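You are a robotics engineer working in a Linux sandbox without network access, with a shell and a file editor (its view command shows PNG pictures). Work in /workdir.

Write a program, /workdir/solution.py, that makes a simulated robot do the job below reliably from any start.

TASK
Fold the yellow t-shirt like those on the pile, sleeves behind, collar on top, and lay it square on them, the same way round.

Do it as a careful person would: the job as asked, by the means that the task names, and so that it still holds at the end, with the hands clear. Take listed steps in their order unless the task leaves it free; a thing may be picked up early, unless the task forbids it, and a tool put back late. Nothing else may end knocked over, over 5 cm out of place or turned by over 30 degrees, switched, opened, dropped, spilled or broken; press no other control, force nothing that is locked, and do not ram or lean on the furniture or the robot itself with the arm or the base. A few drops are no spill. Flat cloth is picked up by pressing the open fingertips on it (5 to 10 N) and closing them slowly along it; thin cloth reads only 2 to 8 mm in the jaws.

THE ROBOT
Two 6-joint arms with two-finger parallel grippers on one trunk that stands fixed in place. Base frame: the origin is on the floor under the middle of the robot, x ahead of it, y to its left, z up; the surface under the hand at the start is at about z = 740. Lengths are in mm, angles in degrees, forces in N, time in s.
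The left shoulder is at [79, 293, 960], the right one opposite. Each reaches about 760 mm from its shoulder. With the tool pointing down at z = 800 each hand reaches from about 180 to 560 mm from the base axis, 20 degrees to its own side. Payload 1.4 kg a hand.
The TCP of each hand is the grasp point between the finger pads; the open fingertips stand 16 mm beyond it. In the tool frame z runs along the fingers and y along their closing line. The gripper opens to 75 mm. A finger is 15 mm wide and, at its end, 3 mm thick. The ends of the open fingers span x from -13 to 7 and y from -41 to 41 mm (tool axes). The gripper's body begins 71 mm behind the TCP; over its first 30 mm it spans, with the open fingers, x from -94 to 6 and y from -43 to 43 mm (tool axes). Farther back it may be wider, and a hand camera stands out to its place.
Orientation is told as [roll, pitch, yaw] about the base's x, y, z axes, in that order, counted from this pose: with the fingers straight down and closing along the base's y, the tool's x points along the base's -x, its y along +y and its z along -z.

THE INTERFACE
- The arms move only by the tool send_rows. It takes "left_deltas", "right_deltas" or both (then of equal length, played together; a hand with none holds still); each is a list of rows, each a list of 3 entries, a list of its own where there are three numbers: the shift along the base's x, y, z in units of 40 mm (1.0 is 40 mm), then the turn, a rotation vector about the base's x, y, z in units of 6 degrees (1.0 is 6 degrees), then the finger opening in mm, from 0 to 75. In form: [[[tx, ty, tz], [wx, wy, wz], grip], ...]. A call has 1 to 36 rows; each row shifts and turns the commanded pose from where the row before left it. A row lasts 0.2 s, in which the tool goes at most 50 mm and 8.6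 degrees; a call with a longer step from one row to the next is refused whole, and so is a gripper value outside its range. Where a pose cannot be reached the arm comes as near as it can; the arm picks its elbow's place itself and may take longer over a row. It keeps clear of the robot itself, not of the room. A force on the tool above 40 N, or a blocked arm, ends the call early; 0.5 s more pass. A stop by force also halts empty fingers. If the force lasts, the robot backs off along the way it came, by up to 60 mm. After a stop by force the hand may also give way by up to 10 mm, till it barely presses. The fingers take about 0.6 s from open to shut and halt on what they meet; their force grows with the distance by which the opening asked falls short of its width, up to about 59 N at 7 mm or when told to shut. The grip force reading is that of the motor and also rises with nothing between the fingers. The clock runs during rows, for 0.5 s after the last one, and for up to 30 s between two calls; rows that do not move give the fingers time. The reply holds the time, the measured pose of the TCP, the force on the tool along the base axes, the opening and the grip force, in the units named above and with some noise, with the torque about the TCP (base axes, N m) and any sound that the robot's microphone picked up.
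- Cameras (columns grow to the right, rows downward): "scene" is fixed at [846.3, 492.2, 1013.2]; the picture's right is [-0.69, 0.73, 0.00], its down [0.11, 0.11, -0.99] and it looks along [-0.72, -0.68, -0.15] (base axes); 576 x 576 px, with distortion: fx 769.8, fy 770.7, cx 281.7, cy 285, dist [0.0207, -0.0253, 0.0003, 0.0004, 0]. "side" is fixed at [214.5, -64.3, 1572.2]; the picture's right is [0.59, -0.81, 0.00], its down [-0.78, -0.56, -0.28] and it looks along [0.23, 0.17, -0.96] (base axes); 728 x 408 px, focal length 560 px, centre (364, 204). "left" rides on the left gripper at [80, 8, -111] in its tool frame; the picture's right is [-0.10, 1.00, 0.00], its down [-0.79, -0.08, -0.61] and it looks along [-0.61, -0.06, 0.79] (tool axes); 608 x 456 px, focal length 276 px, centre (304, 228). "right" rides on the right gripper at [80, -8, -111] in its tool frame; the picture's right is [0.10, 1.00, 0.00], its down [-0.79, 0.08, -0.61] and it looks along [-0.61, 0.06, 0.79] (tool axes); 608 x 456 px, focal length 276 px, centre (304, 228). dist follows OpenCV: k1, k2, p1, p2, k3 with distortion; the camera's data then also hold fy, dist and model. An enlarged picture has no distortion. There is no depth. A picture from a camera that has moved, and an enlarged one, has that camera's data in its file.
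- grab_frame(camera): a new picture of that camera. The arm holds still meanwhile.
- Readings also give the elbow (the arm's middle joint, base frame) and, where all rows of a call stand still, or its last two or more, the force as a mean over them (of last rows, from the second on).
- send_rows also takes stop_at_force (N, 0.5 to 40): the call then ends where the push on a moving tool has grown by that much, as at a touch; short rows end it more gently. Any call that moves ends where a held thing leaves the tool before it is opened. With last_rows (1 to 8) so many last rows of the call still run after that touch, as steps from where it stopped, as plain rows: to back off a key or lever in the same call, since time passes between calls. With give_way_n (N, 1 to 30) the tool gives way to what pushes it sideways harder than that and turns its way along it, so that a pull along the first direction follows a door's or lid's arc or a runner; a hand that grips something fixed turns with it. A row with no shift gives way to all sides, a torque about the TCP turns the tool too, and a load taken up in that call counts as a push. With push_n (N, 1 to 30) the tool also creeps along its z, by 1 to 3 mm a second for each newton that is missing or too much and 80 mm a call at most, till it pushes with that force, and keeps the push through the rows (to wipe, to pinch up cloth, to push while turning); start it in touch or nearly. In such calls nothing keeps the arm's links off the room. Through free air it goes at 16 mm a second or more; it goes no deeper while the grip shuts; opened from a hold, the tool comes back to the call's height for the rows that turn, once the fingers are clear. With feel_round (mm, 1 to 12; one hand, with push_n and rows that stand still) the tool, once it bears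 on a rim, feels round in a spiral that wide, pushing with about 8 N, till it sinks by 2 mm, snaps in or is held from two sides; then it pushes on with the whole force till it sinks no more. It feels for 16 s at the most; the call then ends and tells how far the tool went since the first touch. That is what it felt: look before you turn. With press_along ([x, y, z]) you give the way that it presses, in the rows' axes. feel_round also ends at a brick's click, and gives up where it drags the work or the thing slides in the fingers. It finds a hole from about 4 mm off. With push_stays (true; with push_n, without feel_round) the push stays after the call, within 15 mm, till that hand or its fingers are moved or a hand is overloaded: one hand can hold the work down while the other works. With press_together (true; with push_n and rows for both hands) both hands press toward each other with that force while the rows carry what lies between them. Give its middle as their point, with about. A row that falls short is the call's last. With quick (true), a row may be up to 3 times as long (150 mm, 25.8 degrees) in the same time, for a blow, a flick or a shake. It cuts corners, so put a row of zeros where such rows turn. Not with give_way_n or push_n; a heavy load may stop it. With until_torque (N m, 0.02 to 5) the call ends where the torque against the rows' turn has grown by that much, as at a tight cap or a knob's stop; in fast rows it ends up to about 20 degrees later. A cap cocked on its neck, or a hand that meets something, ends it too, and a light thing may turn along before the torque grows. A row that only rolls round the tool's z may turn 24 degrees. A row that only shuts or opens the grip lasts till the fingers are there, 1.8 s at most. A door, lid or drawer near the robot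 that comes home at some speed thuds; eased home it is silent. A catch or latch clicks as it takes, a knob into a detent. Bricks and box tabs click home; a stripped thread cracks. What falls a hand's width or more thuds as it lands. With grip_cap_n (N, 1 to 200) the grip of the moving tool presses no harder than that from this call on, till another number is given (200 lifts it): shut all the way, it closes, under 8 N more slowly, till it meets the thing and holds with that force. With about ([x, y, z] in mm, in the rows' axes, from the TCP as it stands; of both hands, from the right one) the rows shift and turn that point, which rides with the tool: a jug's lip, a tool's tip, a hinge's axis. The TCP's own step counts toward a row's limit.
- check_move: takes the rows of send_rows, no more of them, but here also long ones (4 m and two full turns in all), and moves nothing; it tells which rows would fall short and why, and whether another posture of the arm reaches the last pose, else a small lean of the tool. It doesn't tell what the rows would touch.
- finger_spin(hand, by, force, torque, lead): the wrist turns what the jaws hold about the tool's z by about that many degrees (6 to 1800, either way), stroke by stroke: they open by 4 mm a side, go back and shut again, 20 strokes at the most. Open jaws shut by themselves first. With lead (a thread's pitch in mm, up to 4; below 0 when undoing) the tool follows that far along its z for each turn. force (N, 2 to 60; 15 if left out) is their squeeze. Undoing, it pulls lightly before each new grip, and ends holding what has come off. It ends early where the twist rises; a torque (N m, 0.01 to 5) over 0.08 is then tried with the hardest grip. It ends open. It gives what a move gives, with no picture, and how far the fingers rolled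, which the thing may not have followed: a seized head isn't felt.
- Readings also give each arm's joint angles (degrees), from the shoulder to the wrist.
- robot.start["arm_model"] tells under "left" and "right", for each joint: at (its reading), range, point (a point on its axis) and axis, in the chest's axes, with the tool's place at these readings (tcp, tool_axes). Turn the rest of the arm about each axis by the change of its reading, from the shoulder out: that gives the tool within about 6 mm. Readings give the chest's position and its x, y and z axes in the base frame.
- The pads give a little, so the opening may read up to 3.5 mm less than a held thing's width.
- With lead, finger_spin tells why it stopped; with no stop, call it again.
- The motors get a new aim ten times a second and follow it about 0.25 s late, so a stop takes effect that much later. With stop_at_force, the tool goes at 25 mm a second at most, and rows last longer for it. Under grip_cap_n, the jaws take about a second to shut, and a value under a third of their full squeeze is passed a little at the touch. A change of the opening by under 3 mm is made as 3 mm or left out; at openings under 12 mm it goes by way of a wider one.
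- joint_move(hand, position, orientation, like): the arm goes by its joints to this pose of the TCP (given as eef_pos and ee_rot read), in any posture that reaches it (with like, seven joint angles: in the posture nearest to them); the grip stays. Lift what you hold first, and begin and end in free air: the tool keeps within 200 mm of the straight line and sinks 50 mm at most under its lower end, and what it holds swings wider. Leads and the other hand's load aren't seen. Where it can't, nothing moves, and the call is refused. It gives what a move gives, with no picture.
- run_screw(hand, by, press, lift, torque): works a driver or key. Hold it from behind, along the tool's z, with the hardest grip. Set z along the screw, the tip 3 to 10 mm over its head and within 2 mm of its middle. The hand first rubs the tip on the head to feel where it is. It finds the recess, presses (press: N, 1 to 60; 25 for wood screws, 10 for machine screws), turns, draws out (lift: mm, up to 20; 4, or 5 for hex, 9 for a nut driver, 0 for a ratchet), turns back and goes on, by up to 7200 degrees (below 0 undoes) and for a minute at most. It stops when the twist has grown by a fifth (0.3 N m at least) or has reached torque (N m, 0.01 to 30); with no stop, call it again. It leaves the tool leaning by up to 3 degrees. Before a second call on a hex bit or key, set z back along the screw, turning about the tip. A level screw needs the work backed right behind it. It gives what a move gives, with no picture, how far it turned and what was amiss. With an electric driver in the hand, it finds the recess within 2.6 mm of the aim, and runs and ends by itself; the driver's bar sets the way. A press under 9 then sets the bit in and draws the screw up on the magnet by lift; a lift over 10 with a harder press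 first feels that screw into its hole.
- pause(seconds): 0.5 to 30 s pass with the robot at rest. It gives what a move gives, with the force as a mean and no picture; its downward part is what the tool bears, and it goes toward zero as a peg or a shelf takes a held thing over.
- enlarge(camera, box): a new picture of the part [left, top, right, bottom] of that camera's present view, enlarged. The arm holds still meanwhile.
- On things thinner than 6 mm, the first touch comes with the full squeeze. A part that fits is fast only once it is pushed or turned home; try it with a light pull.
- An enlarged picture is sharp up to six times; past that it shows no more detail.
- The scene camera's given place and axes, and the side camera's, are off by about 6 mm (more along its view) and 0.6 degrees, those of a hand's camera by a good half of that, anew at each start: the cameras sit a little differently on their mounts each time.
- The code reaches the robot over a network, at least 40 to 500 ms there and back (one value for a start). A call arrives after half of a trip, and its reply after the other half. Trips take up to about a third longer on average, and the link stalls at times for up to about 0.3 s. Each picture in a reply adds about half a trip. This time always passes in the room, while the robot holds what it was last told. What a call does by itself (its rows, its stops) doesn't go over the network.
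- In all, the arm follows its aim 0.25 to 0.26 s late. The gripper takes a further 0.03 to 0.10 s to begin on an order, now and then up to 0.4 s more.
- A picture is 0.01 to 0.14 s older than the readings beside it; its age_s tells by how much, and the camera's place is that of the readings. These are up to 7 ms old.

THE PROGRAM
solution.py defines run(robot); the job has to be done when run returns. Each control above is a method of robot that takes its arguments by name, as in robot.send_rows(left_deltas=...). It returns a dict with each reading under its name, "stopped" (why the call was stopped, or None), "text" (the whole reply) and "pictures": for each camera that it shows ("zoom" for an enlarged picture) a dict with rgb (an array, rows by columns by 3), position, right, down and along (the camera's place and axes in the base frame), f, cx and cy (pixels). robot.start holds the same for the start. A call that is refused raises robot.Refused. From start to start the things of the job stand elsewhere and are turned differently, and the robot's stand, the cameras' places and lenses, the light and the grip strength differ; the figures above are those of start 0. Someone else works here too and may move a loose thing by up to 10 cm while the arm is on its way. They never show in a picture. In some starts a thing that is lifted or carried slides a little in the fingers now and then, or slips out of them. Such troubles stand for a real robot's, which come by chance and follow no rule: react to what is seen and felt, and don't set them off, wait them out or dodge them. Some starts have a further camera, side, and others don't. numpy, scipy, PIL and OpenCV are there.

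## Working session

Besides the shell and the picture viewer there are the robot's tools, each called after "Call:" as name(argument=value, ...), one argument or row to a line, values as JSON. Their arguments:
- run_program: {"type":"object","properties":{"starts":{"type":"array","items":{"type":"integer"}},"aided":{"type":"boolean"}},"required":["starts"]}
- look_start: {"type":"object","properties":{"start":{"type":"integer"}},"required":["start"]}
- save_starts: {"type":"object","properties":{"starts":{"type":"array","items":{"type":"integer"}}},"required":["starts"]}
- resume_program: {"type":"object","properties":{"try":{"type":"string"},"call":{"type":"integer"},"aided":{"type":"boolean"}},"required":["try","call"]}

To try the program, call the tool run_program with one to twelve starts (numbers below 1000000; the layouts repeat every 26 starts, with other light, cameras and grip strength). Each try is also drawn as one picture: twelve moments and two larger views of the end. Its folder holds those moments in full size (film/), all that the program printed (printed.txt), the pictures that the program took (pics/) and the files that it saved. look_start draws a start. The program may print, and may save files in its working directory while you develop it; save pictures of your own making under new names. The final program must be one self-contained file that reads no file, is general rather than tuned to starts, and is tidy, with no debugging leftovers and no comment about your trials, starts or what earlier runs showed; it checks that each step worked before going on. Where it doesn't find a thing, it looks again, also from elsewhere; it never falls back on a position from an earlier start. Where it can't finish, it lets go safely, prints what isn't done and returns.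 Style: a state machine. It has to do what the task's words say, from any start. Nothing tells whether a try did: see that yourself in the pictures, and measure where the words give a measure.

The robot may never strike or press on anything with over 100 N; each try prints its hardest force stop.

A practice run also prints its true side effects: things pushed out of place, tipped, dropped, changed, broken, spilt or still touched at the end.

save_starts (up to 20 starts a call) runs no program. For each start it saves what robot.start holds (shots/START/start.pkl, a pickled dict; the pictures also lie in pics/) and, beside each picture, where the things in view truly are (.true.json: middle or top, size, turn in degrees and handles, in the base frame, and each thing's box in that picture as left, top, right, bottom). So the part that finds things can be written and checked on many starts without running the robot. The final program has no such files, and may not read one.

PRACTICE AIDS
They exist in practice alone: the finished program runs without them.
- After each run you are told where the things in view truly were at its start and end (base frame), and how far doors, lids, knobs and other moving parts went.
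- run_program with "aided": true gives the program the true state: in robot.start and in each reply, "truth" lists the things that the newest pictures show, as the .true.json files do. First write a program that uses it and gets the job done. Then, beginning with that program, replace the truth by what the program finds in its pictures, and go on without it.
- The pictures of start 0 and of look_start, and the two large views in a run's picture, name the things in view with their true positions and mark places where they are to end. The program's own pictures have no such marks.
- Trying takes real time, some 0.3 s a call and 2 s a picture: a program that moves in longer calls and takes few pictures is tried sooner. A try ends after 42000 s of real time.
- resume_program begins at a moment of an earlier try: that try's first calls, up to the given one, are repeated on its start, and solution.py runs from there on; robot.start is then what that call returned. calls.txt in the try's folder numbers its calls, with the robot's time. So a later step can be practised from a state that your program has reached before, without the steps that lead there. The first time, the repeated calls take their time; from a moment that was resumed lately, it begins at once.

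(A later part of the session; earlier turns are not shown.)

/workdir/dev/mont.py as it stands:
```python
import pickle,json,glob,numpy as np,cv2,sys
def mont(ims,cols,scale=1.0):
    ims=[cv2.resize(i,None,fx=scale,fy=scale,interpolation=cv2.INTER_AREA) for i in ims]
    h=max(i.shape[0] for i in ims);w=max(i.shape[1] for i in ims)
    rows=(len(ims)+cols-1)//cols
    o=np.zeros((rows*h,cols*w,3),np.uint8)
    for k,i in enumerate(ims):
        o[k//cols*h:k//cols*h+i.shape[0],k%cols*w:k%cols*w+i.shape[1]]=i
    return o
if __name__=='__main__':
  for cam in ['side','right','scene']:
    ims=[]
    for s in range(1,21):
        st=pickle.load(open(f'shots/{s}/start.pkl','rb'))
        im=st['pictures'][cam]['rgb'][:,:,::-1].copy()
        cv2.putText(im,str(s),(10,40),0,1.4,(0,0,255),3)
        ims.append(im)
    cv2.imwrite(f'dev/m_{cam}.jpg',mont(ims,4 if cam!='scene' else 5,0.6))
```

```bash
cd /workdir; cat src/a_motion.py
```

```text
"""Fold a t-shirt that lies face down and lay it square on the pile beside it."""
import cv2
import numpy as np
from scipy.optimize import least_squares
from scipy.spatial.transform import Rotation

TABLE = 740.0                                   # height of the work surface
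UP = np.array([0.0, 0.0, 1.0])
TOOL_DOWN = np.diag([-1.0, 1.0, -1.0])
TIP = np.array([-3.0, 0.0, 16.0])               # between the fingertips, tool axes
JOINTS = [0, 1, 3, 4, 5, 6]                     # the readings that are real joints
STICTION = np.array([0.35, 1.1, 1.0, 1.1, 0.4, 0.7])     # degrees a joint trails its aim
SOFTNESS = np.array([0.72, 0.72, 0.72, 5.7, 5.7, 5.7])   # degrees per N m


class Trouble(Exception):
    """A step could not be carried out as planned."""


# ---------------------------------------------------------------- geometry

def turn(axis, degrees):
    """Rotation matrix about a unit axis."""
    x, y, z = axis
    c, s = np.cos(np.radians(degrees)), np.sin(np.radians(degrees))
    k = 1 - c
    return np.array([[c + x * x * k, x * y * k - z * s, x * z * k + y * s],
                     [y * x * k + z * s, c + y * y * k, y * z * k - x * s],
                     [z * x * k - y * s, z * y * k + x * s, c + z * z * k]])


def rotvec(matrix):
    return Rotation.from_matrix(matrix).as_rotvec(degrees=True)


def from_rotvec(vector):
    angle = np.linalg.norm(vector)
    return turn(vector / angle, angle) if angle > 1e-9 else np.eye(3)


def attitude(roll=0.0, pitch=0.0, yaw=0.0):
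    """Tool axes for the robot's own roll, pitch and yaw."""
    return turn(UP, yaw) @ turn((0, 1, 0), pitch) @ turn((1, 0, 0), roll) @ TOOL_DOWN


def heading(degrees):
    return np.array([np.cos(np.radians(degrees)), np.sin(np.radians(degrees)), 0.0])


def bearing(vector):
    return float(np.degrees(np.arctan2(vector[1], vector[0])))


def wrap(degrees):
    return (degrees + 180.0) % 360.0 - 180.0


def ease(count):
    """Fractions of a motion that starts and ends softly, without the leading zero."""
    t = np.arange(1, count + 1) / count
    return 0.4 * t + 0.6 * (3 - 2 * t) * t * t


class Frame:
    """A place on the table: u runs along the heading, v to its left."""

    def __init__(self, x, y, angle):
        self.origin = np.array([x, y, 0.0])
        self.angle = float(angle)
        self.u, self.v = heading(angle), heading(angle + 90)

    def point(self, u, v, z=TABLE):
        return self.origin + np.multiply.outer(u, self.u) + np.multiply.outer(v, self.v) + z * UP

    def local(self, points):
        offset = np.asarray(points)[..., :2] - self.origin[:2]
        return np.stack([offset @ self.u[:2], offset @ self.v[:2]], -1)


class Pose:
    """Fingertip place, tool axes, finger opening and downward press of one hand."""

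    def __init__(self, tip, axes, grip, press=0.0):
        self.tip, self.axes, self.grip, self.press = np.array(tip, float), axes, grip, press

    def but(self, shift=0.0, **changes):
        fields = dict(tip=self.tip + shift, axes=self.axes, grip=self.grip, press=self.press)
        return Pose(**{**fields, **changes})

    def toward(self, other, t):
        axes = from_rotvec(t * rotvec(other.axes @ self.axes.T)) @ self.axes
        return Pose(self.tip + t * (other.tip - self.tip), axes,
                    self.grip + t * (other.grip - self.grip),
                    self.press + t * (other.press - self.press))


# ---------------------------------------------------------------- the arms

class Arm:
    """Kinematics, calibration and command state of one arm."""

    def __init__(self, name, start):
        model, chest = start["arm_model"][name], np.array(start["chest position"])
        self.name, self.side = name, 1 if name == "left" else -1
        self.zero = np.array(model["at"])[JOINTS]
        self.limits = np.array(model["range"])[JOINTS]
        self.points = np.array(model["point"])[JOINTS] + chest
        axes = np.array(model["axis"])[JOINTS]
        self.axes = axes / np.linalg.norm(axes, axis=1)[:, None]
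        self.tcp = np.array(model["tcp"]) + chest
        self.tool = Rotation.from_matrix(np.array(model["tool_axes"]).T).as_matrix()
        self.errors = np.zeros(15)      # joint zeros, camera turn and shift, base shift
        self.read(start)
        self.aim = self.q.copy()        # the joint angles that the robot is commanded to
        self.trim = np.zeros(6)
        self.goal = self.pose()
        self.in_step = True

    def read(self, reply):
        self.q = np.array(reply[self.name + "_joint angles"])[JOINTS]
        self.gap = reply[self.name + "_finger_gap"]
        self.force = np.array(reply[self.name + "_ft_force"])

    def chain(self, q):
        """TCP, tool axes, and every joint's point and axis at these joint angles."""
        rot, shift, points, axes = np.eye(3), np.zeros(3), [], []
        for point, axis, angle in zip(self.points, self.axes, q - self.zero):
            points.append(rot @ point + shift)
            axes.append(rot @ axis)
            step = turn(axis, angle)
            shift = shift + rot @ (point - step @ point)
            rot = rot @ step
        return rot @ self.tcp + shift, rot @ self.tool, np.array(points), np.array(axes)

    def true_chain(self, q, errors=None):
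        errors = self.errors if errors is None else errors
        tcp, tool, points, axes = self.chain(q + errors[:6])
        return tcp + errors[12:], tool, points + errors[12:], axes

    def pose(self, q=None):
        tcp, tool, _, _ = self.true_chain(self.q if q is None else q)
        return Pose(tcp + tool @ TIP, tool, self.gap)

    def solve(self, pose, seed=None, margin=3.5):
        """Joint readings that put the hand at the pose, or None."""
        q = np.array(self.q if seed is None else seed)
        target = pose.tip - pose.axes @ TIP
        low, high = self.limits[:, 0] + margin, self.limits[:, 1] - margin
        low[2] = 20 + margin                    # the elbow is never stretched straight
        for _ in range(40):
            tcp, tool, points, axes = self.true_chain(q)
            miss = np.r_[target - tcp, 200 * np.radians(rotvec(pose.axes @ tool.T))]
            if np.linalg.norm(miss) < 0.3:
                return q
            jacobian = np.c_[np.cross(axes, tcp - points), 200 * axes].T
            step = np.degrees(jacobian.T @ np.linalg.solve(jacobian @ jacobian.T + 100 * np.eye(6), miss))
            moved = np.clip(q + step * min(1.0, 25 / np.abs(step).max()), low, high)
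            if np.abs(moved - q).max() < 0.01:
                break
            q = moved
        return None

    def leans(self, tips, yaws, least=0.0):
        """For a path of tips, tool axes that lean about the closing line no more than reach demands."""
        pitches, q = [least], self.zero
        for tip, yaw in zip(tips, np.broadcast_to(yaws, len(tips))):
            tip = tip + 15 * heading(bearing(tip - self.points[0]))       # reach to spare
            for pitch in np.arange(max(least, pitches[-1] - 4), 62, 2):
                found = self.solve(Pose(tip, attitude(0, -pitch, yaw), 0), q, margin=5)
                if found is not None:
                    break
            else:
                raise Trouble(f"the {self.name} hand does not reach {np.round(tip)}")
            q = found
            pitches.append(pitch)
        steps = np.abs(np.subtract.outer(np.arange(len(tips)), np.arange(len(tips))))
        pitches = (np.array(pitches[1:]) - 3.0 * steps).max(1)
        return [attitude(0, -pitch, yaw) for pitch, yaw in zip(pitches, np.broadcast_to(yaws, len(tips)))]

    def aims(self, poses):
        """Joint commands for the poses, with a lead for friction and for the press."""
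        q, commands = self.q, []
        drag = np.clip((self.aim - self.q) / STICTION, -1, 1)
        for pose in poses:
            ahead = self.solve(pose, q, margin=1)
            if ahead is None:
                raise Trouble(f"the {self.name} hand does not reach {np.round(pose.tip)}")
            drag = np.clip(drag + (ahead - q) / 0.25, -1, 1)
            q = ahead
            _, _, points, axes = self.true_chain(q)
            torque = np.cross(axes, pose.tip - points) @ (-pose.press * UP) / 1000
            command = q + STICTION * drag + SOFTNESS * torque + self.trim
            commands.append(np.clip(command, self.limits[:, 0] + 1.5, self.limits[:, 1] - 1.5))
        return commands

    def rows(self, commands, grips):
        """Rows for send_rows, and for each the share that it uses of the longest step allowed."""
        tcp, tool, _, _ = self.chain(self.aim)
        rows, shares = [], []
        for command, grip in zip(commands, grips):
            next_tcp, next_tool, _, _ = self.chain(command)
            shift, spin = next_tcp - tcp, rotvec(next_tool @ tool.T)
            rows.append([(shift / 40).tolist(), (spin / 6).tolist(), float(np.clip(grip, 0, 75))])
            shares.append(max(np.linalg.norm(shift) / 48, np.linalg.norm(spin) / 8.3))
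            tcp, tool = next_tcp, next_tool
        return rows, shares


class Rig:
    """Moves both arms along poses given in true coordinates."""

    def __init__(self, robot):
        self.robot = robot
        self.left, self.right = Arm("left", robot.start), Arm("right", robot.start)
        self.arms = (self.left, self.right)

    def other(self, arm):
        return self.right if arm is self.left else self.left

    def take(self, reply):
        for arm in self.arms:
            arm.read(reply)

    def plan(self, paths):
        """Rows for paths played together; a step that is too long is split."""
        count = max(len(path) for path in paths.values())
        paths = {arm: path + [path[-1]] * (count - len(path)) for arm, path in paths.items()}
        aims = {arm: arm.aims(path) for arm, path in paths.items()}
        shares = [arm.rows(aims[arm], [0] * count)[1] for arm in paths]
        parts = np.ceil(np.max(shares, 0) * 1.02 + 1e-6).astype(int)
        plans = {}
        for arm, path in paths.items():
            commands, grips = [], []
            for before, after, pose, n in zip([arm.aim] + aims[arm], aims[arm], path, parts):
                commands += [before + (after - before) * k / n for k in range(1, n + 1)]
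                grips += [pose.grip] * n
            plans[arm] = commands, arm.rows(commands, grips)[0]
        return plans

    def follow(self, paths, **options):
        """Play one list of poses per arm. Raises Trouble where the robot stops or falls short."""
        plans = self.plan(paths)
        count = len(next(iter(plans.values()))[0])
        for first in range(0, count, 36):
            last = min(first + 36, count)
            deltas = {arm.name + "_deltas": rows[first:last] for arm, (_, rows) in plans.items()}
            reply = self.robot.send_rows(**deltas, **options)
            self.take(reply)
            short = [f"{key}: {reply[key]}" for key in reply if "out of reach" in key]
            if reply["stopped"] or short:
                for arm in paths:
                    arm.aim, arm.trim, arm.in_step = arm.q.copy(), np.zeros(6), False
                    arm.goal = arm.pose().but(grip=paths[arm][0].grip)
                raise Trouble(str(reply["stopped"] or short[0]))
            for arm, (commands, _) in plans.items():
                arm.aim = commands[last - 1]
        for arm, path in paths.items():
            arm.goal = path[-1]

    def allows(self, paths):
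        """Whether the arms can follow the paths, clear of the robot and of each other."""
        stride = -(-max(len(path) for path in paths.values()) // 35)
        thinned = {arm: path[stride - 1::stride] + path[-1:] for arm, path in paths.items()}
        deltas = {arm.name + "_deltas": arm.rows(arm.aims(path), [pose.grip for pose in path])[0]
                  for arm, path in thinned.items()}
        return "every row is in reach" in self.robot.check_move(**deltas)["text"]

    @staticmethod
    def line(legs, speed=30.0, spin=6.0):
        """Straight paths of equal length, for {arm: (from, to)}; speeds are per row."""
        count = 1
        for start, end in legs.values():
            count = max(count, np.linalg.norm(end.tip - start.tip) / speed,
                        np.linalg.norm(rotvec(end.axes @ start.axes.T)) / spin)
        return {arm: [start.toward(end, t).but(grip=end.grip) for t in ease(int(np.ceil(count)))]
                for arm, (start, end) in legs.items()}

    def route(self, *stations, speed=30.0, spin=6.0):
        """Paths through stations, each a dict of poses by arm."""
        at = {arm: arm.goal for station in stations for arm in station}
        paths = {arm: [] for arm in at}
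        for station in stations:
            legs = {arm: (at[arm], station.get(arm, at[arm])) for arm in at}
            for arm, part in self.line(legs, speed, spin).items():
                paths[arm] += part
            at.update(station)
        return paths

    def go(self, *stations, speed=30.0, spin=6.0):
        self.follow(self.route(*stations, speed=speed, spin=spin))

    def sweep(self, station):
        """Paths to a station through free air, straight in the joints."""
        legs, count = {}, 1
        for arm, pose in station.items():
            start, end = arm.solve(arm.goal, margin=0), arm.solve(pose, arm.zero)
            if end is None:
                raise Trouble(f"the {arm.name} hand does not reach {np.round(pose.tip)}")
            legs[arm] = arm.q if start is None else start, end
            count = max(count, np.linalg.norm(pose.tip - arm.goal.tip) / 36,
                        np.linalg.norm(rotvec(pose.axes @ arm.goal.axes.T)) / 6.3)
        return {arm: [arm.pose(start + t * (end - start)).but(grip=station[arm].grip) for t in ease(int(count) + 1)]
                for arm, (start, end) in legs.items()}

    def settle(self, arms, tolerance=2.0, tries=2):
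        """Take out what friction has left between the hands and their goals."""
        for attempt in range(tries):
            off = [arm for arm in arms if np.linalg.norm(arm.pose().tip - arm.goal.tip) > tolerance]
            if not off:
                break
            for arm in off:
                if attempt:
                    arm.trim = np.clip(arm.trim + 0.8 * (arm.solve(arm.goal) - arm.q), -1.5, 1.5)
            self.follow({arm: [arm.goal] * 2 for arm in off})
        for arm in arms:
            arm.trim = np.zeros(6)
```

```bash
cd /workdir; cat src/b_vision.py; cat src/c_skills.py
```

```text
# ---------------------------------------------------------------- seeing

CLOTH = TABLE + 3                               # height of the flat shirt's outline
# Half of a t-shirt's outline as (along from the hem, across from the middle): hem corner,
# armpit, lower and upper end of the sleeve, shoulder, collar. It is fitted to what is seen.
PATTERN = np.array([(0, 166.5), (262, 167), (246.5, 204.5), (341, 264), (405.5, 152), (441, 62)])
HAND_MASK = np.array([(304, 178), (326, 188), (345, 235), (404, 290), (412, 322), (492, 332), (500, 456),
                      (108, 456), (116, 332), (196, 322), (204, 290), (263, 235), (282, 188)])
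ERROR_SPREAD = np.array([1.5, 1.5, 1.5, 3, 3, 3] + [0.4] * 3 + [3] * 3 + [6] * 3)


def yellowness(rgb):
    image = cv2.GaussianBlur(rgb, (0, 0), 0.8).astype(np.float32)
    return (np.minimum(image[..., 0], 1.25 * image[..., 1]) - image[..., 2]) / (image.max(2) + 25)


def sample(image, pixels, outside=0.0):
    pixels = np.asarray(pixels, np.float32) - 0.5
    return cv2.remap(image, pixels[..., 0], pixels[..., 1], cv2.INTER_LINEAR, borderValue=outside)


class View:
    """A picture from a hand's camera, with its place corrected by the arm's calibration."""

    def __init__(self, rig, arm, picture):
        self.arm, self.q, self.rgb = arm, arm.q.copy(), picture["rgb"]
        self.focal, self.centre = picture["f"], np.array([picture["cx"], picture["cy"]])
        tcp, tool, _, _ = arm.chain(self.q)
        self.mount_place = tool.T @ (np.array(picture["position"]) - tcp)
        self.mount_axes = tool.T @ np.array([picture["right"], picture["down"], picture["along"]]).T
        self.yellow = yellowness(self.rgb)
        self.locate()
        self.clear = self.unhidden(rig.other(arm))

    def placed(self, errors):
        tcp, tool, _, _ = self.arm.true_chain(self.q, errors)
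        return tcp + tool @ (self.mount_place + errors[9:12]), tool @ from_rotvec(errors[6:9]) @ self.mount_axes

    def locate(self):
        self.place, self.axes = self.placed(self.arm.errors)

    def project(self, points, placed=None):
        place, axes = placed or (self.place, self.axes)
        local = (points - place) @ axes
        return self.centre + self.focal * local[..., :2] / np.maximum(local[..., 2:], 1.0)

    def rays(self, pixels):
        flat = (np.asarray(pixels, float) - self.centre) / self.focal
        return np.concatenate([flat, np.ones_like(flat[..., :1])], -1) @ self.axes.T

    def ground(self, pixels, z):
        rays = self.rays(pixels)
        return self.place + rays * (z - self.place[2]) / np.minimum(rays[..., 2:], -1e-3)

    def unhidden(self, other):
        """1 where neither the camera's own shut hand nor the other arm is in the way."""
        clear = np.ones(self.yellow.shape, np.uint8)
        cv2.fillPoly(clear, [HAND_MASK], 0)
        tcp, tool, joints, _ = other.true_chain(other.q)
        limbs = [(tcp + tool @ TIP, tcp + tool @ (-40, 0, -80), 22, 72), (tcp + tool @ (-40, 0, -80), joints[3], 72, 65),
                 (joints[5], tcp + tool @ (85, 0, -111), 25, 30), (joints[3], joints[2], 50, 55)]
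        for start, end, first, last in limbs:
            for t in np.linspace(0, 1, 9):
                point = start + t * (end - start)
                depth = (point - self.place) @ self.axes[:, 2]
                if depth > 70:
                    radius = (first + t * (last - first)) * self.focal * np.linalg.norm(point - self.place) / depth ** 2
                    cv2.circle(clear, tuple(self.project(point).astype(int).tolist()), int(radius), 0, -1)
        return clear.astype(np.float32)

    def edges(self, points, normals, reach):
        """Where the cloth ends near the points, along their outward normals.

        Gives the indices of the points with a clear edge, the edges' pixels and their normals."""
        pixels = self.project(points)
        along = self.project(points + np.cross(UP, normals)) - pixels
        along /= np.linalg.norm(along, axis=1)[:, None] + 1e-9
        across = np.c_[-along[:, 1], along[:, 0]]
        scale = ((self.project(points + normals) - pixels) * across).sum(1)
        across *= np.sign(scale)[:, None]
        width = np.clip(np.abs(scale) * reach, 2, 60)
        steps = np.arange(-int(width.max()) - 3, int(width.max()) + 3.1, 0.5)
        lines = pixels[:, None] + across[:, None] * steps[None, :, None]
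        yellow, clear = sample(self.yellow, lines), sample(self.clear, lines)
        drop = (yellow[:, :-12] - yellow[:, 12:]) * (np.minimum(clear[:, :-12], clear[:, 12:]) > 0.99)
        drop *= np.abs(steps[6:-6]) <= width[:, None]
        best = drop.argmax(1)
        found = np.flatnonzero((drop.max(1) > 0.22) & ((points - self.place) @ self.axes[:, 2] > 30))
        offsets = []
        for i in found:
            ramp = yellow[i, best[i]:best[i] + 13]
            middle = (ramp[0] + ramp[-1]) / 2
            k = np.argmax(ramp < middle)
            offsets.append(steps[best[i] + k - 1] + 0.5 * (ramp[k - 1] - middle) / (ramp[k - 1] - ramp[k]))
        return found, pixels[found] + across[found] * np.array(offsets)[:, None], across[found]


class Plan:
    """The views merged into one picture of a level plane, seen from above."""
    CELL, X0, Y0, SHAPE = 2.5, 80.0, -820.0, (340, 580)

    def __init__(self, views, z=CLOTH):
        rows, columns = np.indices(self.SHAPE)
        self.points = np.stack([self.X0 + rows * self.CELL, self.Y0 + columns * self.CELL, np.full(self.SHAPE, z)], -1)
        total, cloth = np.zeros(self.SHAPE), np.zeros(self.SHAPE)
        for view in views:
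            pixels, offset = view.project(self.points), self.points - view.place
            weight = sample(view.clear, pixels) * (offset @ view.axes[:, 2] > 30)
            weight = weight * (offset[..., 2] ** 2 / (offset ** 2).sum(-1)) ** 2
            total += weight
            cloth += weight * np.clip((sample(view.yellow, pixels) - 0.2) / 0.2, 0, 1)
        self.seen = total > 0.01
        self.cloth = cloth / np.maximum(total, 1e-6) * self.seen

    def cells(self, points):
        return (points[..., 1::-1] - (self.Y0, self.X0)) / self.CELL


def outline(pattern):
    """The closed outline of a shirt, in its own (u, v)."""
    return np.r_[pattern, pattern[::-1] * (1, -1)]


def outline_samples(pattern):
    """Points along the shirt's straight edges and their outward normals, in (u, v)."""
    def edges(corners):
        return list(zip(corners, np.roll(corners, -1, 0)))
    points, normals = [], []
    for (a, b), (nominal_a, nominal_b) in zip(edges(outline(pattern)), edges(outline(PATTERN))):
        length = np.linalg.norm(nominal_b - nominal_a)
        if min(nominal_a[0], nominal_b[0]) < PATTERN[-1, 0]:
            t = np.arange(7, length - 6, 7) / length
            points.append(a + t[:, None] * (b - a))
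            normals.append(np.tile((b - a)[::-1] * (-1, 1) / np.linalg.norm(b - a), (len(t), 1)))
    return np.concatenate(points), np.concatenate(normals)


def match_pattern(plan):
    """The frame in which a flat shirt best covers the cloth seen, and how well (1 is exact)."""
    signed = cv2.resize(((2 * plan.cloth - 1) * plan.seen).astype(np.float32), None, fx=0.5, fy=0.5,
                        interpolation=cv2.INTER_AREA)
    cell, half, best = 2 * plan.CELL, 80, (-np.inf, None)
    for angle in range(-180, 180, 4):
        corners = Frame(0, 0, angle).point(*(outline(PATTERN) - (220, 0)).T)
        body = np.zeros((2 * half + 1, 2 * half + 1), np.uint8)
        cv2.fillPoly(body, [np.round(corners[:, 1::-1] / cell + half).astype(np.int32)], 1)
        kernel = 2.0 * body - cv2.dilate(body, np.ones((13, 13), np.uint8))
        score = cv2.filter2D(signed, -1, kernel.astype(np.float32), borderType=cv2.BORDER_CONSTANT)
        row, column = np.unravel_index(score.argmax(), score.shape)
        if score[row, column] / np.abs(kernel).sum() > best[0]:
            middle = np.array([plan.X0 + row * cell, plan.Y0 + column * cell]) - 220 * heading(angle)[:2]
            best = score[row, column] / np.abs(kernel).sum(), Frame(*middle, angle)
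    return best[1], best[0]


def fit_shirt(views, frame, pattern, calibrate):
    """Fit the flat shirt's frame to the views; with calibrate, also its pattern and the arms' errors.

    Gives the frame, the pattern and the share of the outline that was found where it should be."""
    arms = list(dict.fromkeys(view.arm for view in views)) if calibrate else []
    state = np.r_[frame.origin[:2], frame.angle, np.zeros(11 * calibrate), *[arm.errors for arm in arms]]
    spread = np.r_[np.full(11 * calibrate, 1.5), np.tile(ERROR_SPREAD, len(arms))]

    def unpack(state):
        shape = PATTERN + np.r_[0, state[3:14]].reshape(-1, 2) if calibrate else pattern
        errors = {arm: state[14 + 15 * k:29 + 15 * k] for k, arm in enumerate(arms)}
        return Frame(*state[:3]), shape, errors

    def misses(state, matches):
        frame, shape, errors = unpack(state)
        points = frame.point(*outline_samples(shape)[0].T, CLOTH)
        parts = [((view.project(points[found], view.placed(errors[view.arm]) if calibrate else None) - pixels)
                  * across).sum(1) for view, (found, pixels, across) in zip(views, matches)]
        return np.concatenate(parts)

    for reach in (50, 35, 20, 10, 6) if calibrate else (25, 12, 6):
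        frame, shape, _ = unpack(state)
        points, normals = outline_samples(shape)
        matches = [view.edges(frame.point(*points.T, CLOTH), frame.point(*normals.T, 0) - frame.origin, reach)
                   for view in views]
        if sum(len(found) for found, _, _ in matches) < 40:
            return frame, shape, 0.0
        for _ in range(2):
            miss = misses(state, matches)
            jacobian = np.array([(misses(state + 0.01 * unit, matches) - miss) / 0.01 for unit in np.eye(len(state))]).T
            weight = 0.25 / (1 + (miss / (0.25 * reach)) ** 2)
            prior = np.r_[np.full(3, 1e-6), spread ** -2.0]
            state = state - np.linalg.solve(jacobian.T @ (jacobian * weight[:, None]) + np.diag(prior),
                                            jacobian.T @ (weight * miss) + prior * np.r_[0, 0, 0, state[3:]])
        for arm, errors in unpack(state)[2].items():
            arm.errors = errors
        for view in views:
            view.locate()
    frame, shape, _ = unpack(state)
    agreeing = np.concatenate([found for found, _, _ in matches])[np.abs(misses(state, matches)) < 3]
    return frame, shape, len(set(agreeing.tolist())) / len(points)


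class Patch:
    """The footprint of a piece of cloth in a frame: what no view shows to be bare."""
    CELL = 2.0

    def __init__(self, views, frame, inside, z=CLOTH, span=((-100, 540), (-320, 320))):
        self.frame = frame
        self.us, self.vs = (np.arange(low, high + 1, self.CELL) for low, high in span)
        points = frame.point(*np.meshgrid(self.us, self.vs, indexing="ij"), z)
        cloth, bare = np.zeros((2,) + points.shape[:2], bool)
        for view in views:
            pixels = view.project(points)
            seen = (sample(view.clear, pixels) > 0.99) & ((points - view.place) @ view.axes[:, 2] > 30)
            yellow = sample(view.yellow, pixels) > 0.3
            cloth |= seen & yellow
            bare |= seen & ~yellow
        self.bare = bare
        solid = cv2.morphologyEx((cloth & ~bare).astype(np.uint8), cv2.MORPH_OPEN, np.ones((3, 3), np.uint8))
        seed = (inside[1] - self.vs[0]) / self.CELL, (inside[0] - self.us[0]) / self.CELL
        contours = [c for c in cv2.findContours(solid, cv2.RETR_EXTERNAL, cv2.CHAIN_APPROX_NONE)[0]
                    if cv2.contourArea(c) > 1500]
        if not contours:
            raise Trouble("the shirt is not where it should be")
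        contour = max(contours, key=lambda c: cv2.pointPolygonTest(c, seed, True))
        self.mask = cv2.drawContours(np.zeros_like(solid), [contour], 0, 1, -1).astype(bool)

    def sides(self, first, last):
        """Rows of u, right edge and left edge, for u from first to last."""
        rows = np.flatnonzero((self.us >= first) & (self.us <= last) & self.mask.any(1))
        mask = self.mask[rows]
        return np.c_[self.us[rows], self.vs[mask.argmax(1)] - 1, self.vs[::-1][mask[:, ::-1].argmax(1)] + 1]

    def ends(self, first, last):
        """Rows of v, near edge and far edge, for v from first to last."""
        columns = np.flatnonzero((self.vs >= first) & (self.vs <= last) & self.mask.any(0))
        mask = self.mask[:, columns]
        return np.c_[self.vs[columns], self.us[mask.argmax(0)] - 1, self.us[::-1][mask[::-1].argmax(0)] + 1]

    def squared(self):
        """The frame at the middle of the near edge and along the sides, the length and the width."""
        near, far = np.median(self.ends(-np.inf, np.inf)[:, 1:], 0)
        u, right, left = self.sides(near + 25, far - 35).T
        slope, offset = np.polyfit(u, (right + left) / 2, 1)
        middle = offset + slope * near
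        near = np.median(self.ends(middle - 55, middle + 55)[:, 1])
        frame = Frame(*self.frame.point(near, middle)[:2], self.frame.angle + np.degrees(np.arctan(slope)))
        return frame, far - near, float(np.median(left - right))


# ---------------------------------------------------------------- skills

def shoot(rig, arm):
    return View(rig, arm, rig.robot.grab_frame(camera=arm.name)["pictures"][arm.name])


def mirrored(rig, tip, yaw=0.0, pitch=0.0, middle=0.0):
    """A pose for the left hand and its mirror image for the right, fingers shut."""
    return {arm: Pose((tip[0], middle + arm.side * tip[1], tip[2]), attitude(0, pitch, arm.side * yaw), 0)
            for arm in rig.arms}


def look(rig, *stations):
    views = []
    for station in stations:
        rig.follow(rig.sweep(station))
        views += [shoot(rig, arm) for arm in station]
    return views


def touch(rig, poses, force):
    """Set the fingertips down on the poses from above and press with the force."""
    rig.go({arm: pose.but(22 * UP) for arm, pose in poses.items()})
    rig.settle(poses)
    rig.go({arm: pose.but(press=force) for arm, pose in poses.items()}, speed=8)
    for _ in range(4):
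        rise = {arm: arm.pose().tip[2] - arm.goal.tip[2] for arm in poses}
        off = [arm for arm in poses if abs(rise[arm]) > 1.5]
        if not off:
            return
        rig.follow({arm: [arm.goal.but(rise[arm] * UP)] for arm in off})


def pinch(rig, poses, drift, force):
    """Pinch up cloth under the open fingertips; drift is how far each hand moves as it shuts."""
    touch(rig, poses, force)
    steps = np.arange(1, 9) / 8
    rig.follow({arm: [arm.goal.but(t * drift[arm], grip=(1 - t) * pose.grip) for t in steps]
                for arm, pose in poses.items()})
```

```bash
cd /workdir; cat dev/dbg.py dev/x_slide.py dev/e5.py dev/build.sh
```

```text
# ---- development harness
import os, pickle, time
START = int(os.path.basename(os.getcwd()).split('start')[1].split('_')[0]) if 'start' in os.path.basename(os.getcwd()) else 0
OUT = open('out.txt', 'w', buffering=1)
np.set_printoptions(linewidth=200, formatter={'float': lambda v: '%.1f' % v})
def say(*a): print(*a, file=OUT)
def truth_frame(t):
    c = np.array(t['own_corners']); h = (c[0] + c[1]) / 2
    return Frame(h[0], h[1], bearing(np.array(t['neck']) - h))
class Spy:
    def __init__(s, robot): s.r = robot; s.start = robot.start; s.n = 0; s.truth = robot.start.get('truth'); s.clock = 0; s.log = []
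    def __getattr__(s, name):
        f = getattr(s.r, name)
        if name == 'Refused': return f
        def call(**k):
            r = f(**k); s.n += 1
            if r.get('truth'): s.truth = r['truth']
            if name in ('send_rows', 'joint_move', 'pause'):
                s.clock = r['clock']
                say('  #%d %s t=%.1f' % (s.n, name[:5], r['clock']), *['%s %s %s g%.1f F%s' % (h[0], np.array(r[h + '_eef_pos']), np.array(r[h + '_ee_rot']), r[h + '_finger_gap'], np.array(r[h + '_ft_force'])) for h in ('left', 'right') if h + '_deltas' in k or k.get('hand') == h], r['stopped'] or '', [r[x] for x in r if 'reach' in x] or '')
            s.log.append((name, k, r))
            return r
        return call
def mosaic(views, name, z=CLOTH, marks=(), box=(120, 760, -700, 340), cell=1.25):
    r, c = np.indices((int((box[1] - box[0]) / cell), int((box[3] - box[2]) / cell)))
    P = np.stack([box[1] - r * cell, box[3] - c * cell, np.full(r.shape, z)], -1)
    im = np.zeros(r.shape + (3,)); tot = np.zeros(r.shape)
    for v in views:
        px, o = v.project(P), P - v.place
        w = (sample(v.clear, px) > .99) * (o @ v.axes[:, 2] > 30) * (o[..., 2] ** 2 / (o ** 2).sum(-1)) ** 12
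        im += w[..., None] * sample(v.rgb, px); tot += w
    im = np.ascontiguousarray((im / np.maximum(tot, 1e-30)[..., None]).astype(np.uint8)[..., ::-1])
    for m in marks:
        p = np.array(m)[:, :2]; cv2.polylines(im, [np.c_[(box[3] - p[:, 1]) / cell, (box[1] - p[:, 0]) / cell].astype(np.int32)], True, (255, 0, 0), 1)
    cv2.imwrite(name, im)
    return im
def snap(rig, cam, name):
    try: p = rig.robot.grab_frame(camera=cam)['pictures'][cam]['rgb']
    except Exception as e: say('no', cam); return
    cv2.imwrite(name + '.jpg', p[..., ::-1])
def shirt_truth(rig):
    return [t for t in rig.robot.truth if 'own_corners' in t][0]
def tell(rig, label):
    t = shirt_truth(rig); say('TRUTH', label, np.array(t['own_corners']).round().tolist(), t['neck'], t['top_z'], t.get('lies_open'))

def survey(rig):
    V = look(rig, mirrored(rig, (330, 165, 975)), mirrored(rig, (400, 210, 955), -75), mirrored(rig, (500, 170, 915), -30, -10),
             mirrored(rig, (330, 150, 885), 30), mirrored(rig, (270, 150, 865)))
    f, s = match_pattern(Plan(V))
    f, shape, sh = fit_shirt(V, f, PATTERN, True)
    t = truth_frame(shirt_truth(rig))
    say('survey', s, sh, f.origin - t.origin, f.angle - t.angle, rig.left.errors, rig.right.errors)
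    for a in rig.arms: a.goal = a.pose().but(grip=0)
    return f, shape, V

HOLDS = {'hemL': (45, 125), 'hemR': (45, -125), 'shL': (365, 135), 'shR': (365, -135)}
def hold_costs(f, g):
    u, v = np.meshgrid(np.arange(10, 440, 20.), np.arange(-250, 251, 20.))
    pts = np.array([p for p in zip(u.ravel(), v.ravel()) if cv2.pointPolygonTest(outline(PATTERN).astype(np.float32), p, False) > 0])
    d = f.local(g.point(*pts.T)) - pts; d /= np.linalg.norm(d, axis=1)[:, None] + 1e-6
    c = pts.mean(0); r = pts - c
    w = np.r_[d.mean(0), (r[:, 0] * d[:, 1] - r[:, 1] * d[:, 0]).mean()]
    out = []
    for l, rr in (('hemL', 'hemR'), ('shL', 'shR'), ('shL', 'hemR'), ('hemL', 'shR'), ('shL', 'hemL'), ('hemR', 'shR')):
        a, b = np.array(HOLDS[l]) - c, np.array(HOLDS[rr]) - c
        x = np.linalg.lstsq(np.array([[1, 0, 1, 0], [0, 1, 0, 1], [-a[1], a[0], -b[1], b[0]]]), w, rcond=None)[0]
        e = (a - b) / np.linalg.norm(a - b)
        cost = min(sum(1.3 * np.linalg.norm(F) - F @ p / np.linalg.norm(p) for F, p in ((x[:2] + t * e, a), (x[2:] - t * e, b))) for t in np.linspace(-.5, 1, 16))
        out.append((round(float(cost), 2), l, rr))
    return sorted(out)

def slide(rig, f, g, force, pick=0):
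    costs = hold_costs(f, g); say(costs)
    n = int(max(np.linalg.norm(f.point(*p) - g.point(*p)) for p in HOLDS.values()) / 12) + 2
    frames = [Frame(*(f.origin + t * (g.origin - f.origin))[:2], f.angle + t * (g.angle - f.angle)) for t in np.r_[0, ease(n)]]
    for _, l, r in costs[pick:]:
      for hem_yaw, hem_lean in ((80, 30), (80, 40), (0, -8), (45, 0)):
        try:
            paths = {}
            for a, name, oth in ((rig.left, l, r), (rig.right, r, l)):
                p = np.array(HOLDS[name], float); e = p - HOLDS[oth]; e /= np.linalg.norm(e)
                tips = [h.point(*(p + 3 * e * min(1, k / 3)), CLOTH) for k, h in enumerate(frames)]
                if name[0] == 'h':
                    axes = [attitude(0, -hem_lean, -a.side * hem_yaw)] * len(tips)
                else:
                    axes = a.leans([t + 60 * UP for t in tips], bearing(tips[-1] - a.points[0]))
                paths[a] = [Pose(t, x, 0, force) for t, x in zip(tips, axes)]
            if not rig.allows({a: [p[0].but(60 * UP)] + [x.but(-5 * UP) for x in p] + [p[-1].but(50 * UP)] for a, p in paths.items()}): continue
        except Trouble as e:
            continue
        say('slide with', l, r, hem_yaw, hem_lean)
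        rig.follow(rig.sweep({a: p[0].but(60 * UP, press=0) for a, p in paths.items()}))
        touch(rig, {a: p[0].but(press=0) for a, p in paths.items()}, force)
        rig.follow({a: [x.but((a.goal.tip[2] - CLOTH) * UP) for x in p[1:]] for a, p in paths.items()})
        rig.follow({a: [a.goal.but(k * UP, press=0) for k in (0, 8, 25, 50)] for a in rig.arms})
        return
    raise Trouble('no slide')


def opening(arm, grip=28):
    back = -arm.goal.axes[:, 2]
    return [arm.goal.but(k * UP, grip=grip, press=0) for k in (0.5, 1, 1.5)] + [arm.goal.but(k * (0.5 * UP + 0.6 * back), grip=grip, press=0) for k in (10, 28, 50)]

def side_fold(rig, f, s, P, tag):
    sl, hm = (rig.left, rig.right) if s > 0 else (rig.right, rig.left)
    F = P['F']; spec = {hm: P['hem'], sl: P['sl']}; inner, z0, start = {}, {}, {}
    for a, (outer, ang, g, yend) in spec.items():
        d = heading(ang)[:2]; mid = np.array(outer) + d * g / 2; inner[a] = np.array(outer) + d * g
        tip = f.point(mid[0], s * mid[1], CLOTH); yaw = f.angle + s * (ang + 90)
        pose = Pose(tip, a.leans([tip - 8 * UP, tip + 30 * UP] * 2, yaw, -6 if a is hm else 0)[1], g)
        drift = f.point(inner[a][0], s * inner[a][1], CLOTH) - tip
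        hover = Pose(tip + 50 * UP, a.leans([tip + 50 * UP], yaw)[0], g)
        if a is hm:
            rig.follow(rig.sweep({hm: hover, sl: Pose((400, s * 330, 900), attitude(), spec[sl][2])}))
            say('hem ok', rig.allows({a: [pose.but(22 * UP), pose.but(-4 * UP, press=P['N'])]}), np.degrees(np.arccos(-pose.axes[2, 2])))
        else:
            aside = rig.line({hm: (hm.goal, hm.goal.but(3 * UP, press=0, axes=turn(f.u, s * 25) @ hm.goal.axes))})
            rig.follow({**aside, **rig.sweep({sl: hover})})
        pinch(rig, {a: pose}, {a: drift}, P['N'])
        z0[a] = a.goal.tip[2]; start[a] = (ang + 90, np.degrees(np.arcsin(pose.axes[:, 2] @ heading(yaw))))
    paths = {}; n = 16; T = ease(n); w = np.pi * T
    for a, (u, v) in inner.items():
        d = v - F; yaws = f.angle + s * (start[a][0] + T * (spec[a][3] - start[a][0]))
        tips = [f.point(u, s * (F + d * np.cos(x) + P['slack'] * t - P['lead'] * d * np.sin(x)), z0[a] + (P['h'] * d + 8) * np.sin(x) + 9 * t) for t, x in zip(T, w)]
        if a is hm: axes = [turn(f.u, s * (25 + t * (P['roll'] - 25))) @ attitude(0, -start[a][1] * (1 - t), y) for t, y in zip(T, yaws)]
        else: axes = a.leans(tips, yaws, start[a][1])
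        paths[a] = [Pose(t, x, 0) for t, x in zip(tips, axes)]
    say('fold allowed', rig.allows(paths))
    rig.follow(paths)
    snap(rig, sl.name, tag + '3s'); snap(rig, hm.name, tag + '3h')
    rig.follow({a: opening(a) for a in paths})

VIEWS = {}
def keep(name, V):
    VIEWS[name] = [(v.arm.name, v.q, v.arm.errors, v.rgb, v.focal, v.centre, v.mount_place, v.mount_axes, v.clear.astype(np.uint8)) for v in V]
    pickle.dump(VIEWS.pop(name), open('v_%s.pkl' % name, 'wb'))

def overview(rig, name, marks=()):
    V = look(rig, mirrored(rig, (310, 170, 945)), mirrored(rig, (520, 190, 915), 5, -16))
    mosaic(V, name + '.jpg', marks=marks, box=(200, 760, -280, 280)); tell(rig, name); keep(name, V)
    return V

def half_fold(rig, f, width, P):
    g = P['hg']; v = width / 2 - P['hin']; lean = P['hlean']
    poses = {a: Pose(f.point(P['hu'] + g / 2, a.side * v, CLOTH + 2), attitude(0, -lean, f.angle - a.side * 90), g) for a in rig.arms}
    rig.follow(rig.sweep({a: p.but(50 * UP) for a, p in poses.items()}))
    pinch(rig, poses, {a: f.u * g / 2 for a in poses}, 7)
    snap(rig, 'right', 'f1')
    def station(x, z, roll=0):
        return {a: Pose((x, a.side * v + f.point(200, 0)[1], z), turn((0, 1, 0), -roll) @ attitude(0, -lean, -a.side * 90), 0) for a in rig.arms}
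    H = P['H']
    rig.go(station(265, 800), station(250, 743 + H), speed=22)
    rig.go(station(350, 743 + H - 45, -10), speed=22)
    V = [shoot(rig, a) for a in rig.arms]; keep('f2', V); tell(rig, 'lifted'); snap(rig, 'scene', 'f2')
    neck = np.array(shirt_truth(rig)['neck']); end = neck[0] + P['over']
    R = end - 345; path = {a: [] for a in rig.arms}; h0 = H - 45
    for t in ease(12):
        x = 350 + (end - 350) * np.sin(t * np.pi / 2) ** 1.15; z = 768 + (743 + h0 - 768) * np.cos(t * np.pi / 2) ** 1.15
        for a, p in station(x, z, -10 + t * (10 + max(0, (end - 520) / 3.5))).items():
            path[a].append(p.but((0, (neck[1] - f.point(200, 0)[1]) * t, 0)))
    say('half allowed', rig.allows(path))
    rig.follow(path); snap(rig, 'right', 'f3')
    rig.follow({a: opening(a) for a in rig.arms})
    return Frame(end - 215, neck[1], 0)

def transfer(rig, p, P):
    R = rig.right; g = P['sg']
    pile = [t for t in rig.robot.start['truth'] + rig.robot.piles if 'folded' in t['name']]; pile = max(pile, key=lambda t: t['centre'][2])
    h = pile['yaw'] + 90; q = Frame(*(np.array(pile['centre']) - 114.5 * heading(h))[:2], h)
    for lean in range(P['slean'], 0, -5):
        axes = turn(UP, p.angle) @ attitude(-lean, 0, 90); c = np.cos(np.radians(lean)) * p.u + np.sin(np.radians(lean)) * UP
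        pose = Pose(p.point(-12, 0, TABLE + 3 * np.sin(np.radians(lean))) + c * g / 2, axes, g)
        try:
            if rig.allows({R: [pose.but(60 * UP), pose.but(-5 * UP, press=4), pose.but(-c * g / 2 - 5 * UP, press=4)]}): break
        except Trouble: pass
    say('scoop lean', lean)
    rig.follow(rig.sweep({R: pose.but(50 * UP), rig.left: Pose((330, 260, 900), attitude(0, 0, -60), 0)}))
    touch(rig, {R: pose}, 3)
    rig.go({R: R.goal.but(p.u * (12 + P['under']))}, speed=6)
    snap(rig, 'right', 'h0')
    rig.follow({R: [R.goal.but(-t * c * g / 2, grip=(1 - t) * g) for t in np.arange(1, 9) / 8] + [R.goal.but(-c * g / 2, grip=0)]})
    snap(rig, 'right', 'h1')
    top = p.point(70, -60, 1010)
    def pose_at(tip, h, lean, spin): 
        return Pose(tip, turn(UP, h) @ turn((0, 1, 0), -lean) @ attitude(0, 0, spin), 0)
    rig.go({R: pose_at(p.point(25, 0, 840), p.angle, lean, 90)}, {R: pose_at(top, p.angle, 25, 90)}, speed=25)
    snap(rig, 'left', 'h2')
    far = q.point(229 + P['beyond'], 0, 1030)
    need = 25
    while R.solve(pose_at(far, h, need, -90), R.zero, 6) is None and need < 75: need += 5
    say('need lean', need)
    mid = (top + far) / 2
    path = []
    for t in ease(30):
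        b = np.clip(t * 1.3 - .3, 0, 1)
        tip = top + b * (far - top) + 20 * UP * np.sin(np.pi * t)
        path.append(pose_at(tip, p.angle + t * (h - p.angle), 25 + b * (need - 25), 90 - 180 * t))
    rig.follow({R: path}); snap(rig, 'left', 'h3'); snap(rig, 'scene', 'h3s')
    end = q.point(P['endu'], 0, 802 + 14)
    for llean in range(P['llean'], -20, -5):
        path = []
        for t in ease(16):
            tip = far + t * (end - far); tip[2] = end[2] + (far[2] - end[2]) * (1 - t) ** P['pow']
            path.append(pose_at(tip, h, need + t * (llean - need), -90))
        try:
            if rig.allows({R: path + [path[-1].but(-45 * path[-1].axes[:, 2] + 14 * UP)]}): break
        except Trouble: pass
    say('lay lean', llean)
    rig.follow({R: path}); snap(rig, 'right', 'h4')
    c = R.goal.axes[:, 1] * np.sign(R.goal.axes[2, 1]); back = -R.goal.axes[:, 2]
    rig.follow({R: [R.goal.but(c * k / 2, grip=k) for k in (12, 20, 28)] + [R.goal.but(c * 14 + back * k, grip=28) for k in (10, 25, 45)]})
    rig.go({R: R.goal.but(60 * UP)})
    V = look(rig, *[{R: Pose(t, R.leans([t], y)[0], 0)} for t, y in ((q.point(60, 130, 960), h - 45), (q.point(40, -130, 950), h))])
    mosaic(V, 'i_laid.jpg', z=815, marks=[q.point(np.array([0, 0, 229, 229]), np.array([-94, 94, 94, -94]))], box=(q.origin[0] - 100, q.origin[0] + 350, q.origin[1] - 225, q.origin[1] + 225), cell=1)
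    keep('i', V); tell(rig, 'laid')

HEM = [((14, 162), -90, 28, 0), ((14, 172), -90, 32, 0), ((10, 161), -60, 28, -10), ((4, 170), -60, 34, -10),
       ((7, 160), -45, 28, -20), ((10, 161), -60, 22, 30), ((30, 162), -90, 24, 0), ((-2, 169), -45, 36, -20)]
SL = [((330, 252), -90, 28, -15), ((300, 232), -58, 28, -30), ((315, 242), -75, 28, -25), ((325, 263), -90, 32, -15)]
def run(robot):
    rig = Rig(Spy(robot)); rig.robot.piles = []
    k = START // 26 % 8
    P = dict(F=90, N=6, slack=22, lead=0.15, h=0.8, hem=HEM[k], sl=SL[(k + k // 4) % 4], roll=[45, 45, 45, 45, 45, 60, 25, 45][k],
             hg=32, hu=[5, -6][k % 2], hin=18, hlean=30, H=235, over=-25, sg=50, slean=[50, 35, 20, 35][k % 4], under=[10, 20][k // 4], beyond=15, endu=15, pow=1.0, llean=50)
    say(P)
    try:
        f, shape, V = survey(rig); rig.robot.piles = rig.robot.truth
        g = Frame(260, 12, 0)
        slide(rig, f, g, 4)
        if type(robot).__name__ == 'Dry': robot.place(g)
        V = overview(rig, 'a_slid', [g.point(*outline(PATTERN).T)])
        f, _, sh = fit_shirt(V, g, shape, False); t = truth_frame(shirt_truth(rig))
        say('after slide', sh, f.origin, f.angle, 'truth', t.origin, t.angle)
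        box = lambda f: f.point(np.array([0, 0, 450, 450]), np.array([-94, 94, 94, -94]))
        side_fold(rig, f, -1, P, 'b')
        V = overview(rig, 'c_one', [box(f)])
        f2, _, sh = fit_shirt(V, f, shape, False); say('after first', sh, f.local(f2.origin), f2.angle - f.angle); f = f2
        say('fold v', Patch(V, f, (200, 0)).sides(10, 420)[::25, 1])
        side_fold(rig, f, 1, P, 'd')
        V = overview(rig, 'e_two', [box(f)])
        pa = Patch(V, f, (200, 0)); say('sides', pa.sides(10, 420)[::25, 1:].T)
        f, L, W = pa.squared(); say('strip', f.origin, f.angle, L, W)
        if type(robot).__name__ == 'Dry': W = 185; robot.place(Frame(130, 0, 0))
        p = half_fold(rig, f, W, P)
        V = overview(rig, 'g_half', [p.point(np.array([0, 0, 229, 229]), np.array([-94, 94, 94, -94]))])
        if type(robot).__name__ != 'Dry': p, L, W = Patch(V, p, (110, 0)).squared(); say('package', p.origin, p.angle, L, W)
        transfer(rig, p, P)
    except Exception as e:
        import traceback; say(traceback.format_exc()); print('TROUBLE', str(e)[:150])
#!/bin/bash
# usage: build.sh exp_file  -> /workdir/solution.py
cd /workdir; cat src/[a-y]_*.py dev/dbg.py "$@" > solution.py; python3 -m py_compile solution.py
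```

```bash
cd /workdir; ls runs/013_start108 runs/013_start108/film | head -70; cat dev/dry.py dev/show.py dev/lib.py; cat shots/0/pics/000_side.true.json | head -c 2500
```

```text
runs/013_start108:
a_slid.jpg
b3h.jpg
b3s.jpg
c_one.jpg
calls.txt
d3h.jpg
d3s.jpg
e_two.jpg
f1.jpg
f2.jpg
f3.jpg
film
film.png
g_half.jpg
h0.jpg
h1.jpg
h2.jpg
h3.jpg
h3s.jpg
h4.jpg
i_laid.jpg
out.txt
pics
printed.txt
solution.py
v_a_slid.pkl
v_c_one.pkl
v_e_two.pkl
v_f2.pkl
v_g_half.pkl
v_i.pkl

runs/013_start108/film:
00_0s.png
01_13s.png
02_25s.png
03_38s.png
04_51s.png
05_66s.png
06_88s.png
07_100s.png
08_109s.png
09_122s.png
10_134s.png
11_146s.png
"""kinematic dry run of solution.py with a rendered flat shirt"""
import sys,os,pickle,json,numpy as np,cv2,time
n=int(sys.argv[1]);d='/tmp/dry/000_start%d'%n;os.makedirs(d,exist_ok=True);os.chdir(d)
G={};exec(compile(open('/workdir/solution.py').read(),'/workdir/solution.py','exec'),G);globals().update({k:v for k,v in G.items() if k[0]!='_' and k not in('n','d')})
class Dry:
    class Refused(Exception): pass
    def __init__(s,n):
        s.start=pickle.load(open('/workdir/shots/%d/start.pkl'%(n%26),'rb'));s.A={h:Arm(h,s.start) for h in('left','right')};s.t=0
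        T=[];import glob
        for f in sorted(glob.glob('/workdir/shots/%d/pics/*.true.json'%(n%26))):
            j=json.load(open(f));T+=j if isinstance(j,list) else j.get('things',[])
        s.truth=s.start['truth']=T;s.cmd={h:list(a.chain(a.q)[:2]) for h,a in s.A.items()};s.mount={}
        for h,a in s.A.items():
            p=s.start['pictures'][h];tcp,tool=s.cmd[h];s.mount[h]=(tool.T@(np.array(p['position'])-tcp),tool.T@np.array([p['right'],p['down'],p['along']]).T,p)
    def reply(s):
        r=dict(clock=s.t,stopped=None,text='')
        for h,a in s.A.items():
            q=np.insert(a.q,2,0);tcp,tool=a.chain(a.q)[:2]
            r.update({h+'_joint angles':q,h+'_finger_gap':max(a.gap,3.5),h+'_ft_force':[0,0,0],h+'_eef_pos':tcp,h+'_ee_rot':Rotation.from_matrix(tool@TOOL_DOWN.T).as_euler('xyz',degrees=True),h+'_gripper_force':0})
        return r
    def send_rows(s,**k):
        for h,a in s.A.items():
            rows=k.get(h+'_deltas') or []
            assert len(rows)<=36
            for t,w,g in rows:
                assert np.linalg.norm(t)*40<=50 and np.linalg.norm(w)*6<=8.6
                s.cmd[h]=[s.cmd[h][0]+40*np.array(t),from_rotvec(6*np.array(w))@s.cmd[h][1]];a.gap=g
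                tip=s.cmd[h][0]+s.cmd[h][1]@TIP;tip[2]=max(tip[2],743)
                q=a.solve(Pose(tip,s.cmd[h][1],0),margin=0)
                if q is not None:a.q=q
        s.t+=.5+.2*max(len(v) for x,v in k.items() if 'deltas' in x)
        return s.reply()
    def check_move(s,**k): return dict(text='every row is in reach')
    def place(s,g):
        t=[t for t in s.truth if 'own_corners' in t][0];t['own_corners']=g.point(np.array([0,0,341,341]),np.array([-166,166,264,-264]));t['neck']=g.point(434,0)
    def pause(s,seconds): return s.reply()
    def grab_frame(s,camera):
        if camera not in s.A: raise s.Refused()
        a=s.A[camera];tcp,tool=a.chain(a.q)[:2];mp,ma,p=s.mount[camera];P=tcp+tool@mp;X=tool@ma
        r,c=np.indices((456,608));rays=np.stack([(c+.5-p['cx'])/p['f'],(r+.5-p['cy'])/p['f'],np.ones(r.shape)],-1)@X.T
        pts=P+rays*(743-P[2])/np.minimum(rays[...,2:],-1e-3)
        f=truth_frame([t for t in s.truth if 'own_corners' in t][0]);m=np.zeros((1200,1600),np.uint8)
        cv2.fillPoly(m,[np.round(f.point(*outline(PATTERN).T)[:,1::-1]+(800,0)).astype(np.int32)],255)
        y=cv2.remap(m,(pts[...,1]+800).astype(np.float32),pts[...,0].astype(np.float32),1)[...,None]/255
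        rgb=(y*(200,170,60)+(1-y)*(120,120,120)).astype(np.uint8)
        return dict(pictures={camera:dict(p,rgb=rgb,position=P,right=X[:,0],down=X[:,1],along=X[:,2])},truth=s.truth)
t=time.time();R=Dry(n);G['run'](R);print('dry',n,'sim %.0f s, real %.0f s'%(R.t,time.time()-t))
import sys,glob,cv2,os
sys.path.insert(0,'/workdir/dev')
from mont import mont
out,cols,scale=sys.argv[1],int(sys.argv[2]),float(sys.argv[3])
ims=[];os.path.exists(out) and os.remove(out)
for f in [f for f in sys.argv[4:] if os.path.exists(f)]:
    im=cv2.imread(f)
    cv2.putText(im,os.path.basename(f)[:-4],(6,24),0,0.8,(0,0,255),2)
    ims.append(im)
cv2.imwrite(out,mont(ims,cols,scale),[cv2.IMWRITE_JPEG_QUALITY,88])
import glob,pickle,sys,os
src=''.join(open(f).read() for f in sorted(glob.glob('/workdir/src/[a-y]_*.py')))
exec(compile(src,'src','exec'))
class FakeRobot:
    def __init__(s,st): s.start=st
def truth_frame(t):
    c=np.array(t['own_corners']);h=(c[0]+c[1])/2
    return Frame(h[0],h[1],bearing(np.array(t['neck'])-h))
np.set_printoptions(linewidth=200,formatter={'float':lambda v:'%6.1f'%v})
{"time_s": 0.0, "things": [{"name": "yellow t-shirt", "centre": [519.0, 19.0, 742.0], "corners": [[266.0, 151.0, 742.0], [313.0, -179.0, 742.0], [668.0, -215.0, 743.0], [597.0, 285.0, 743.0]], "top_z": 748.0, "own_corners": [[313.0, -179.0, 742.0], [266.0, 151.0, 742.0], [597.0, 285.0, 743.0], [668.0, -215.0, 743.0]], "lies_open": 1.0, "neck": [720.0, 47.0, 742.0], "box": [270, 51, 615, 362]}, {"name": "folded yellow t-shirt", "centre": [456.0, -316.0, 792.0], "size": [189.0, 229.0, 21.0], "yaw": -99.0, "tilt": 0, "foot_top_z": [782.0, 802.0], "box": [607, 247, 709, 408]}, {"name": "folded yellow t-shirt", "centre": [458.0, -329.0, 771.0], "size": [189.0, 229.0, 21.0], "yaw": -98.0, "tilt": 0, "foot_top_z":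 [758.0, 783.0]}, {"name": "folded yellow t-shirt", "centre": [464.0, -325.0, 750.0], "size": [189.0, 229.0, 21.0], "yaw": -100.0, "tilt": 0, "foot_top_z": [738.0, 762.0]}]}
```

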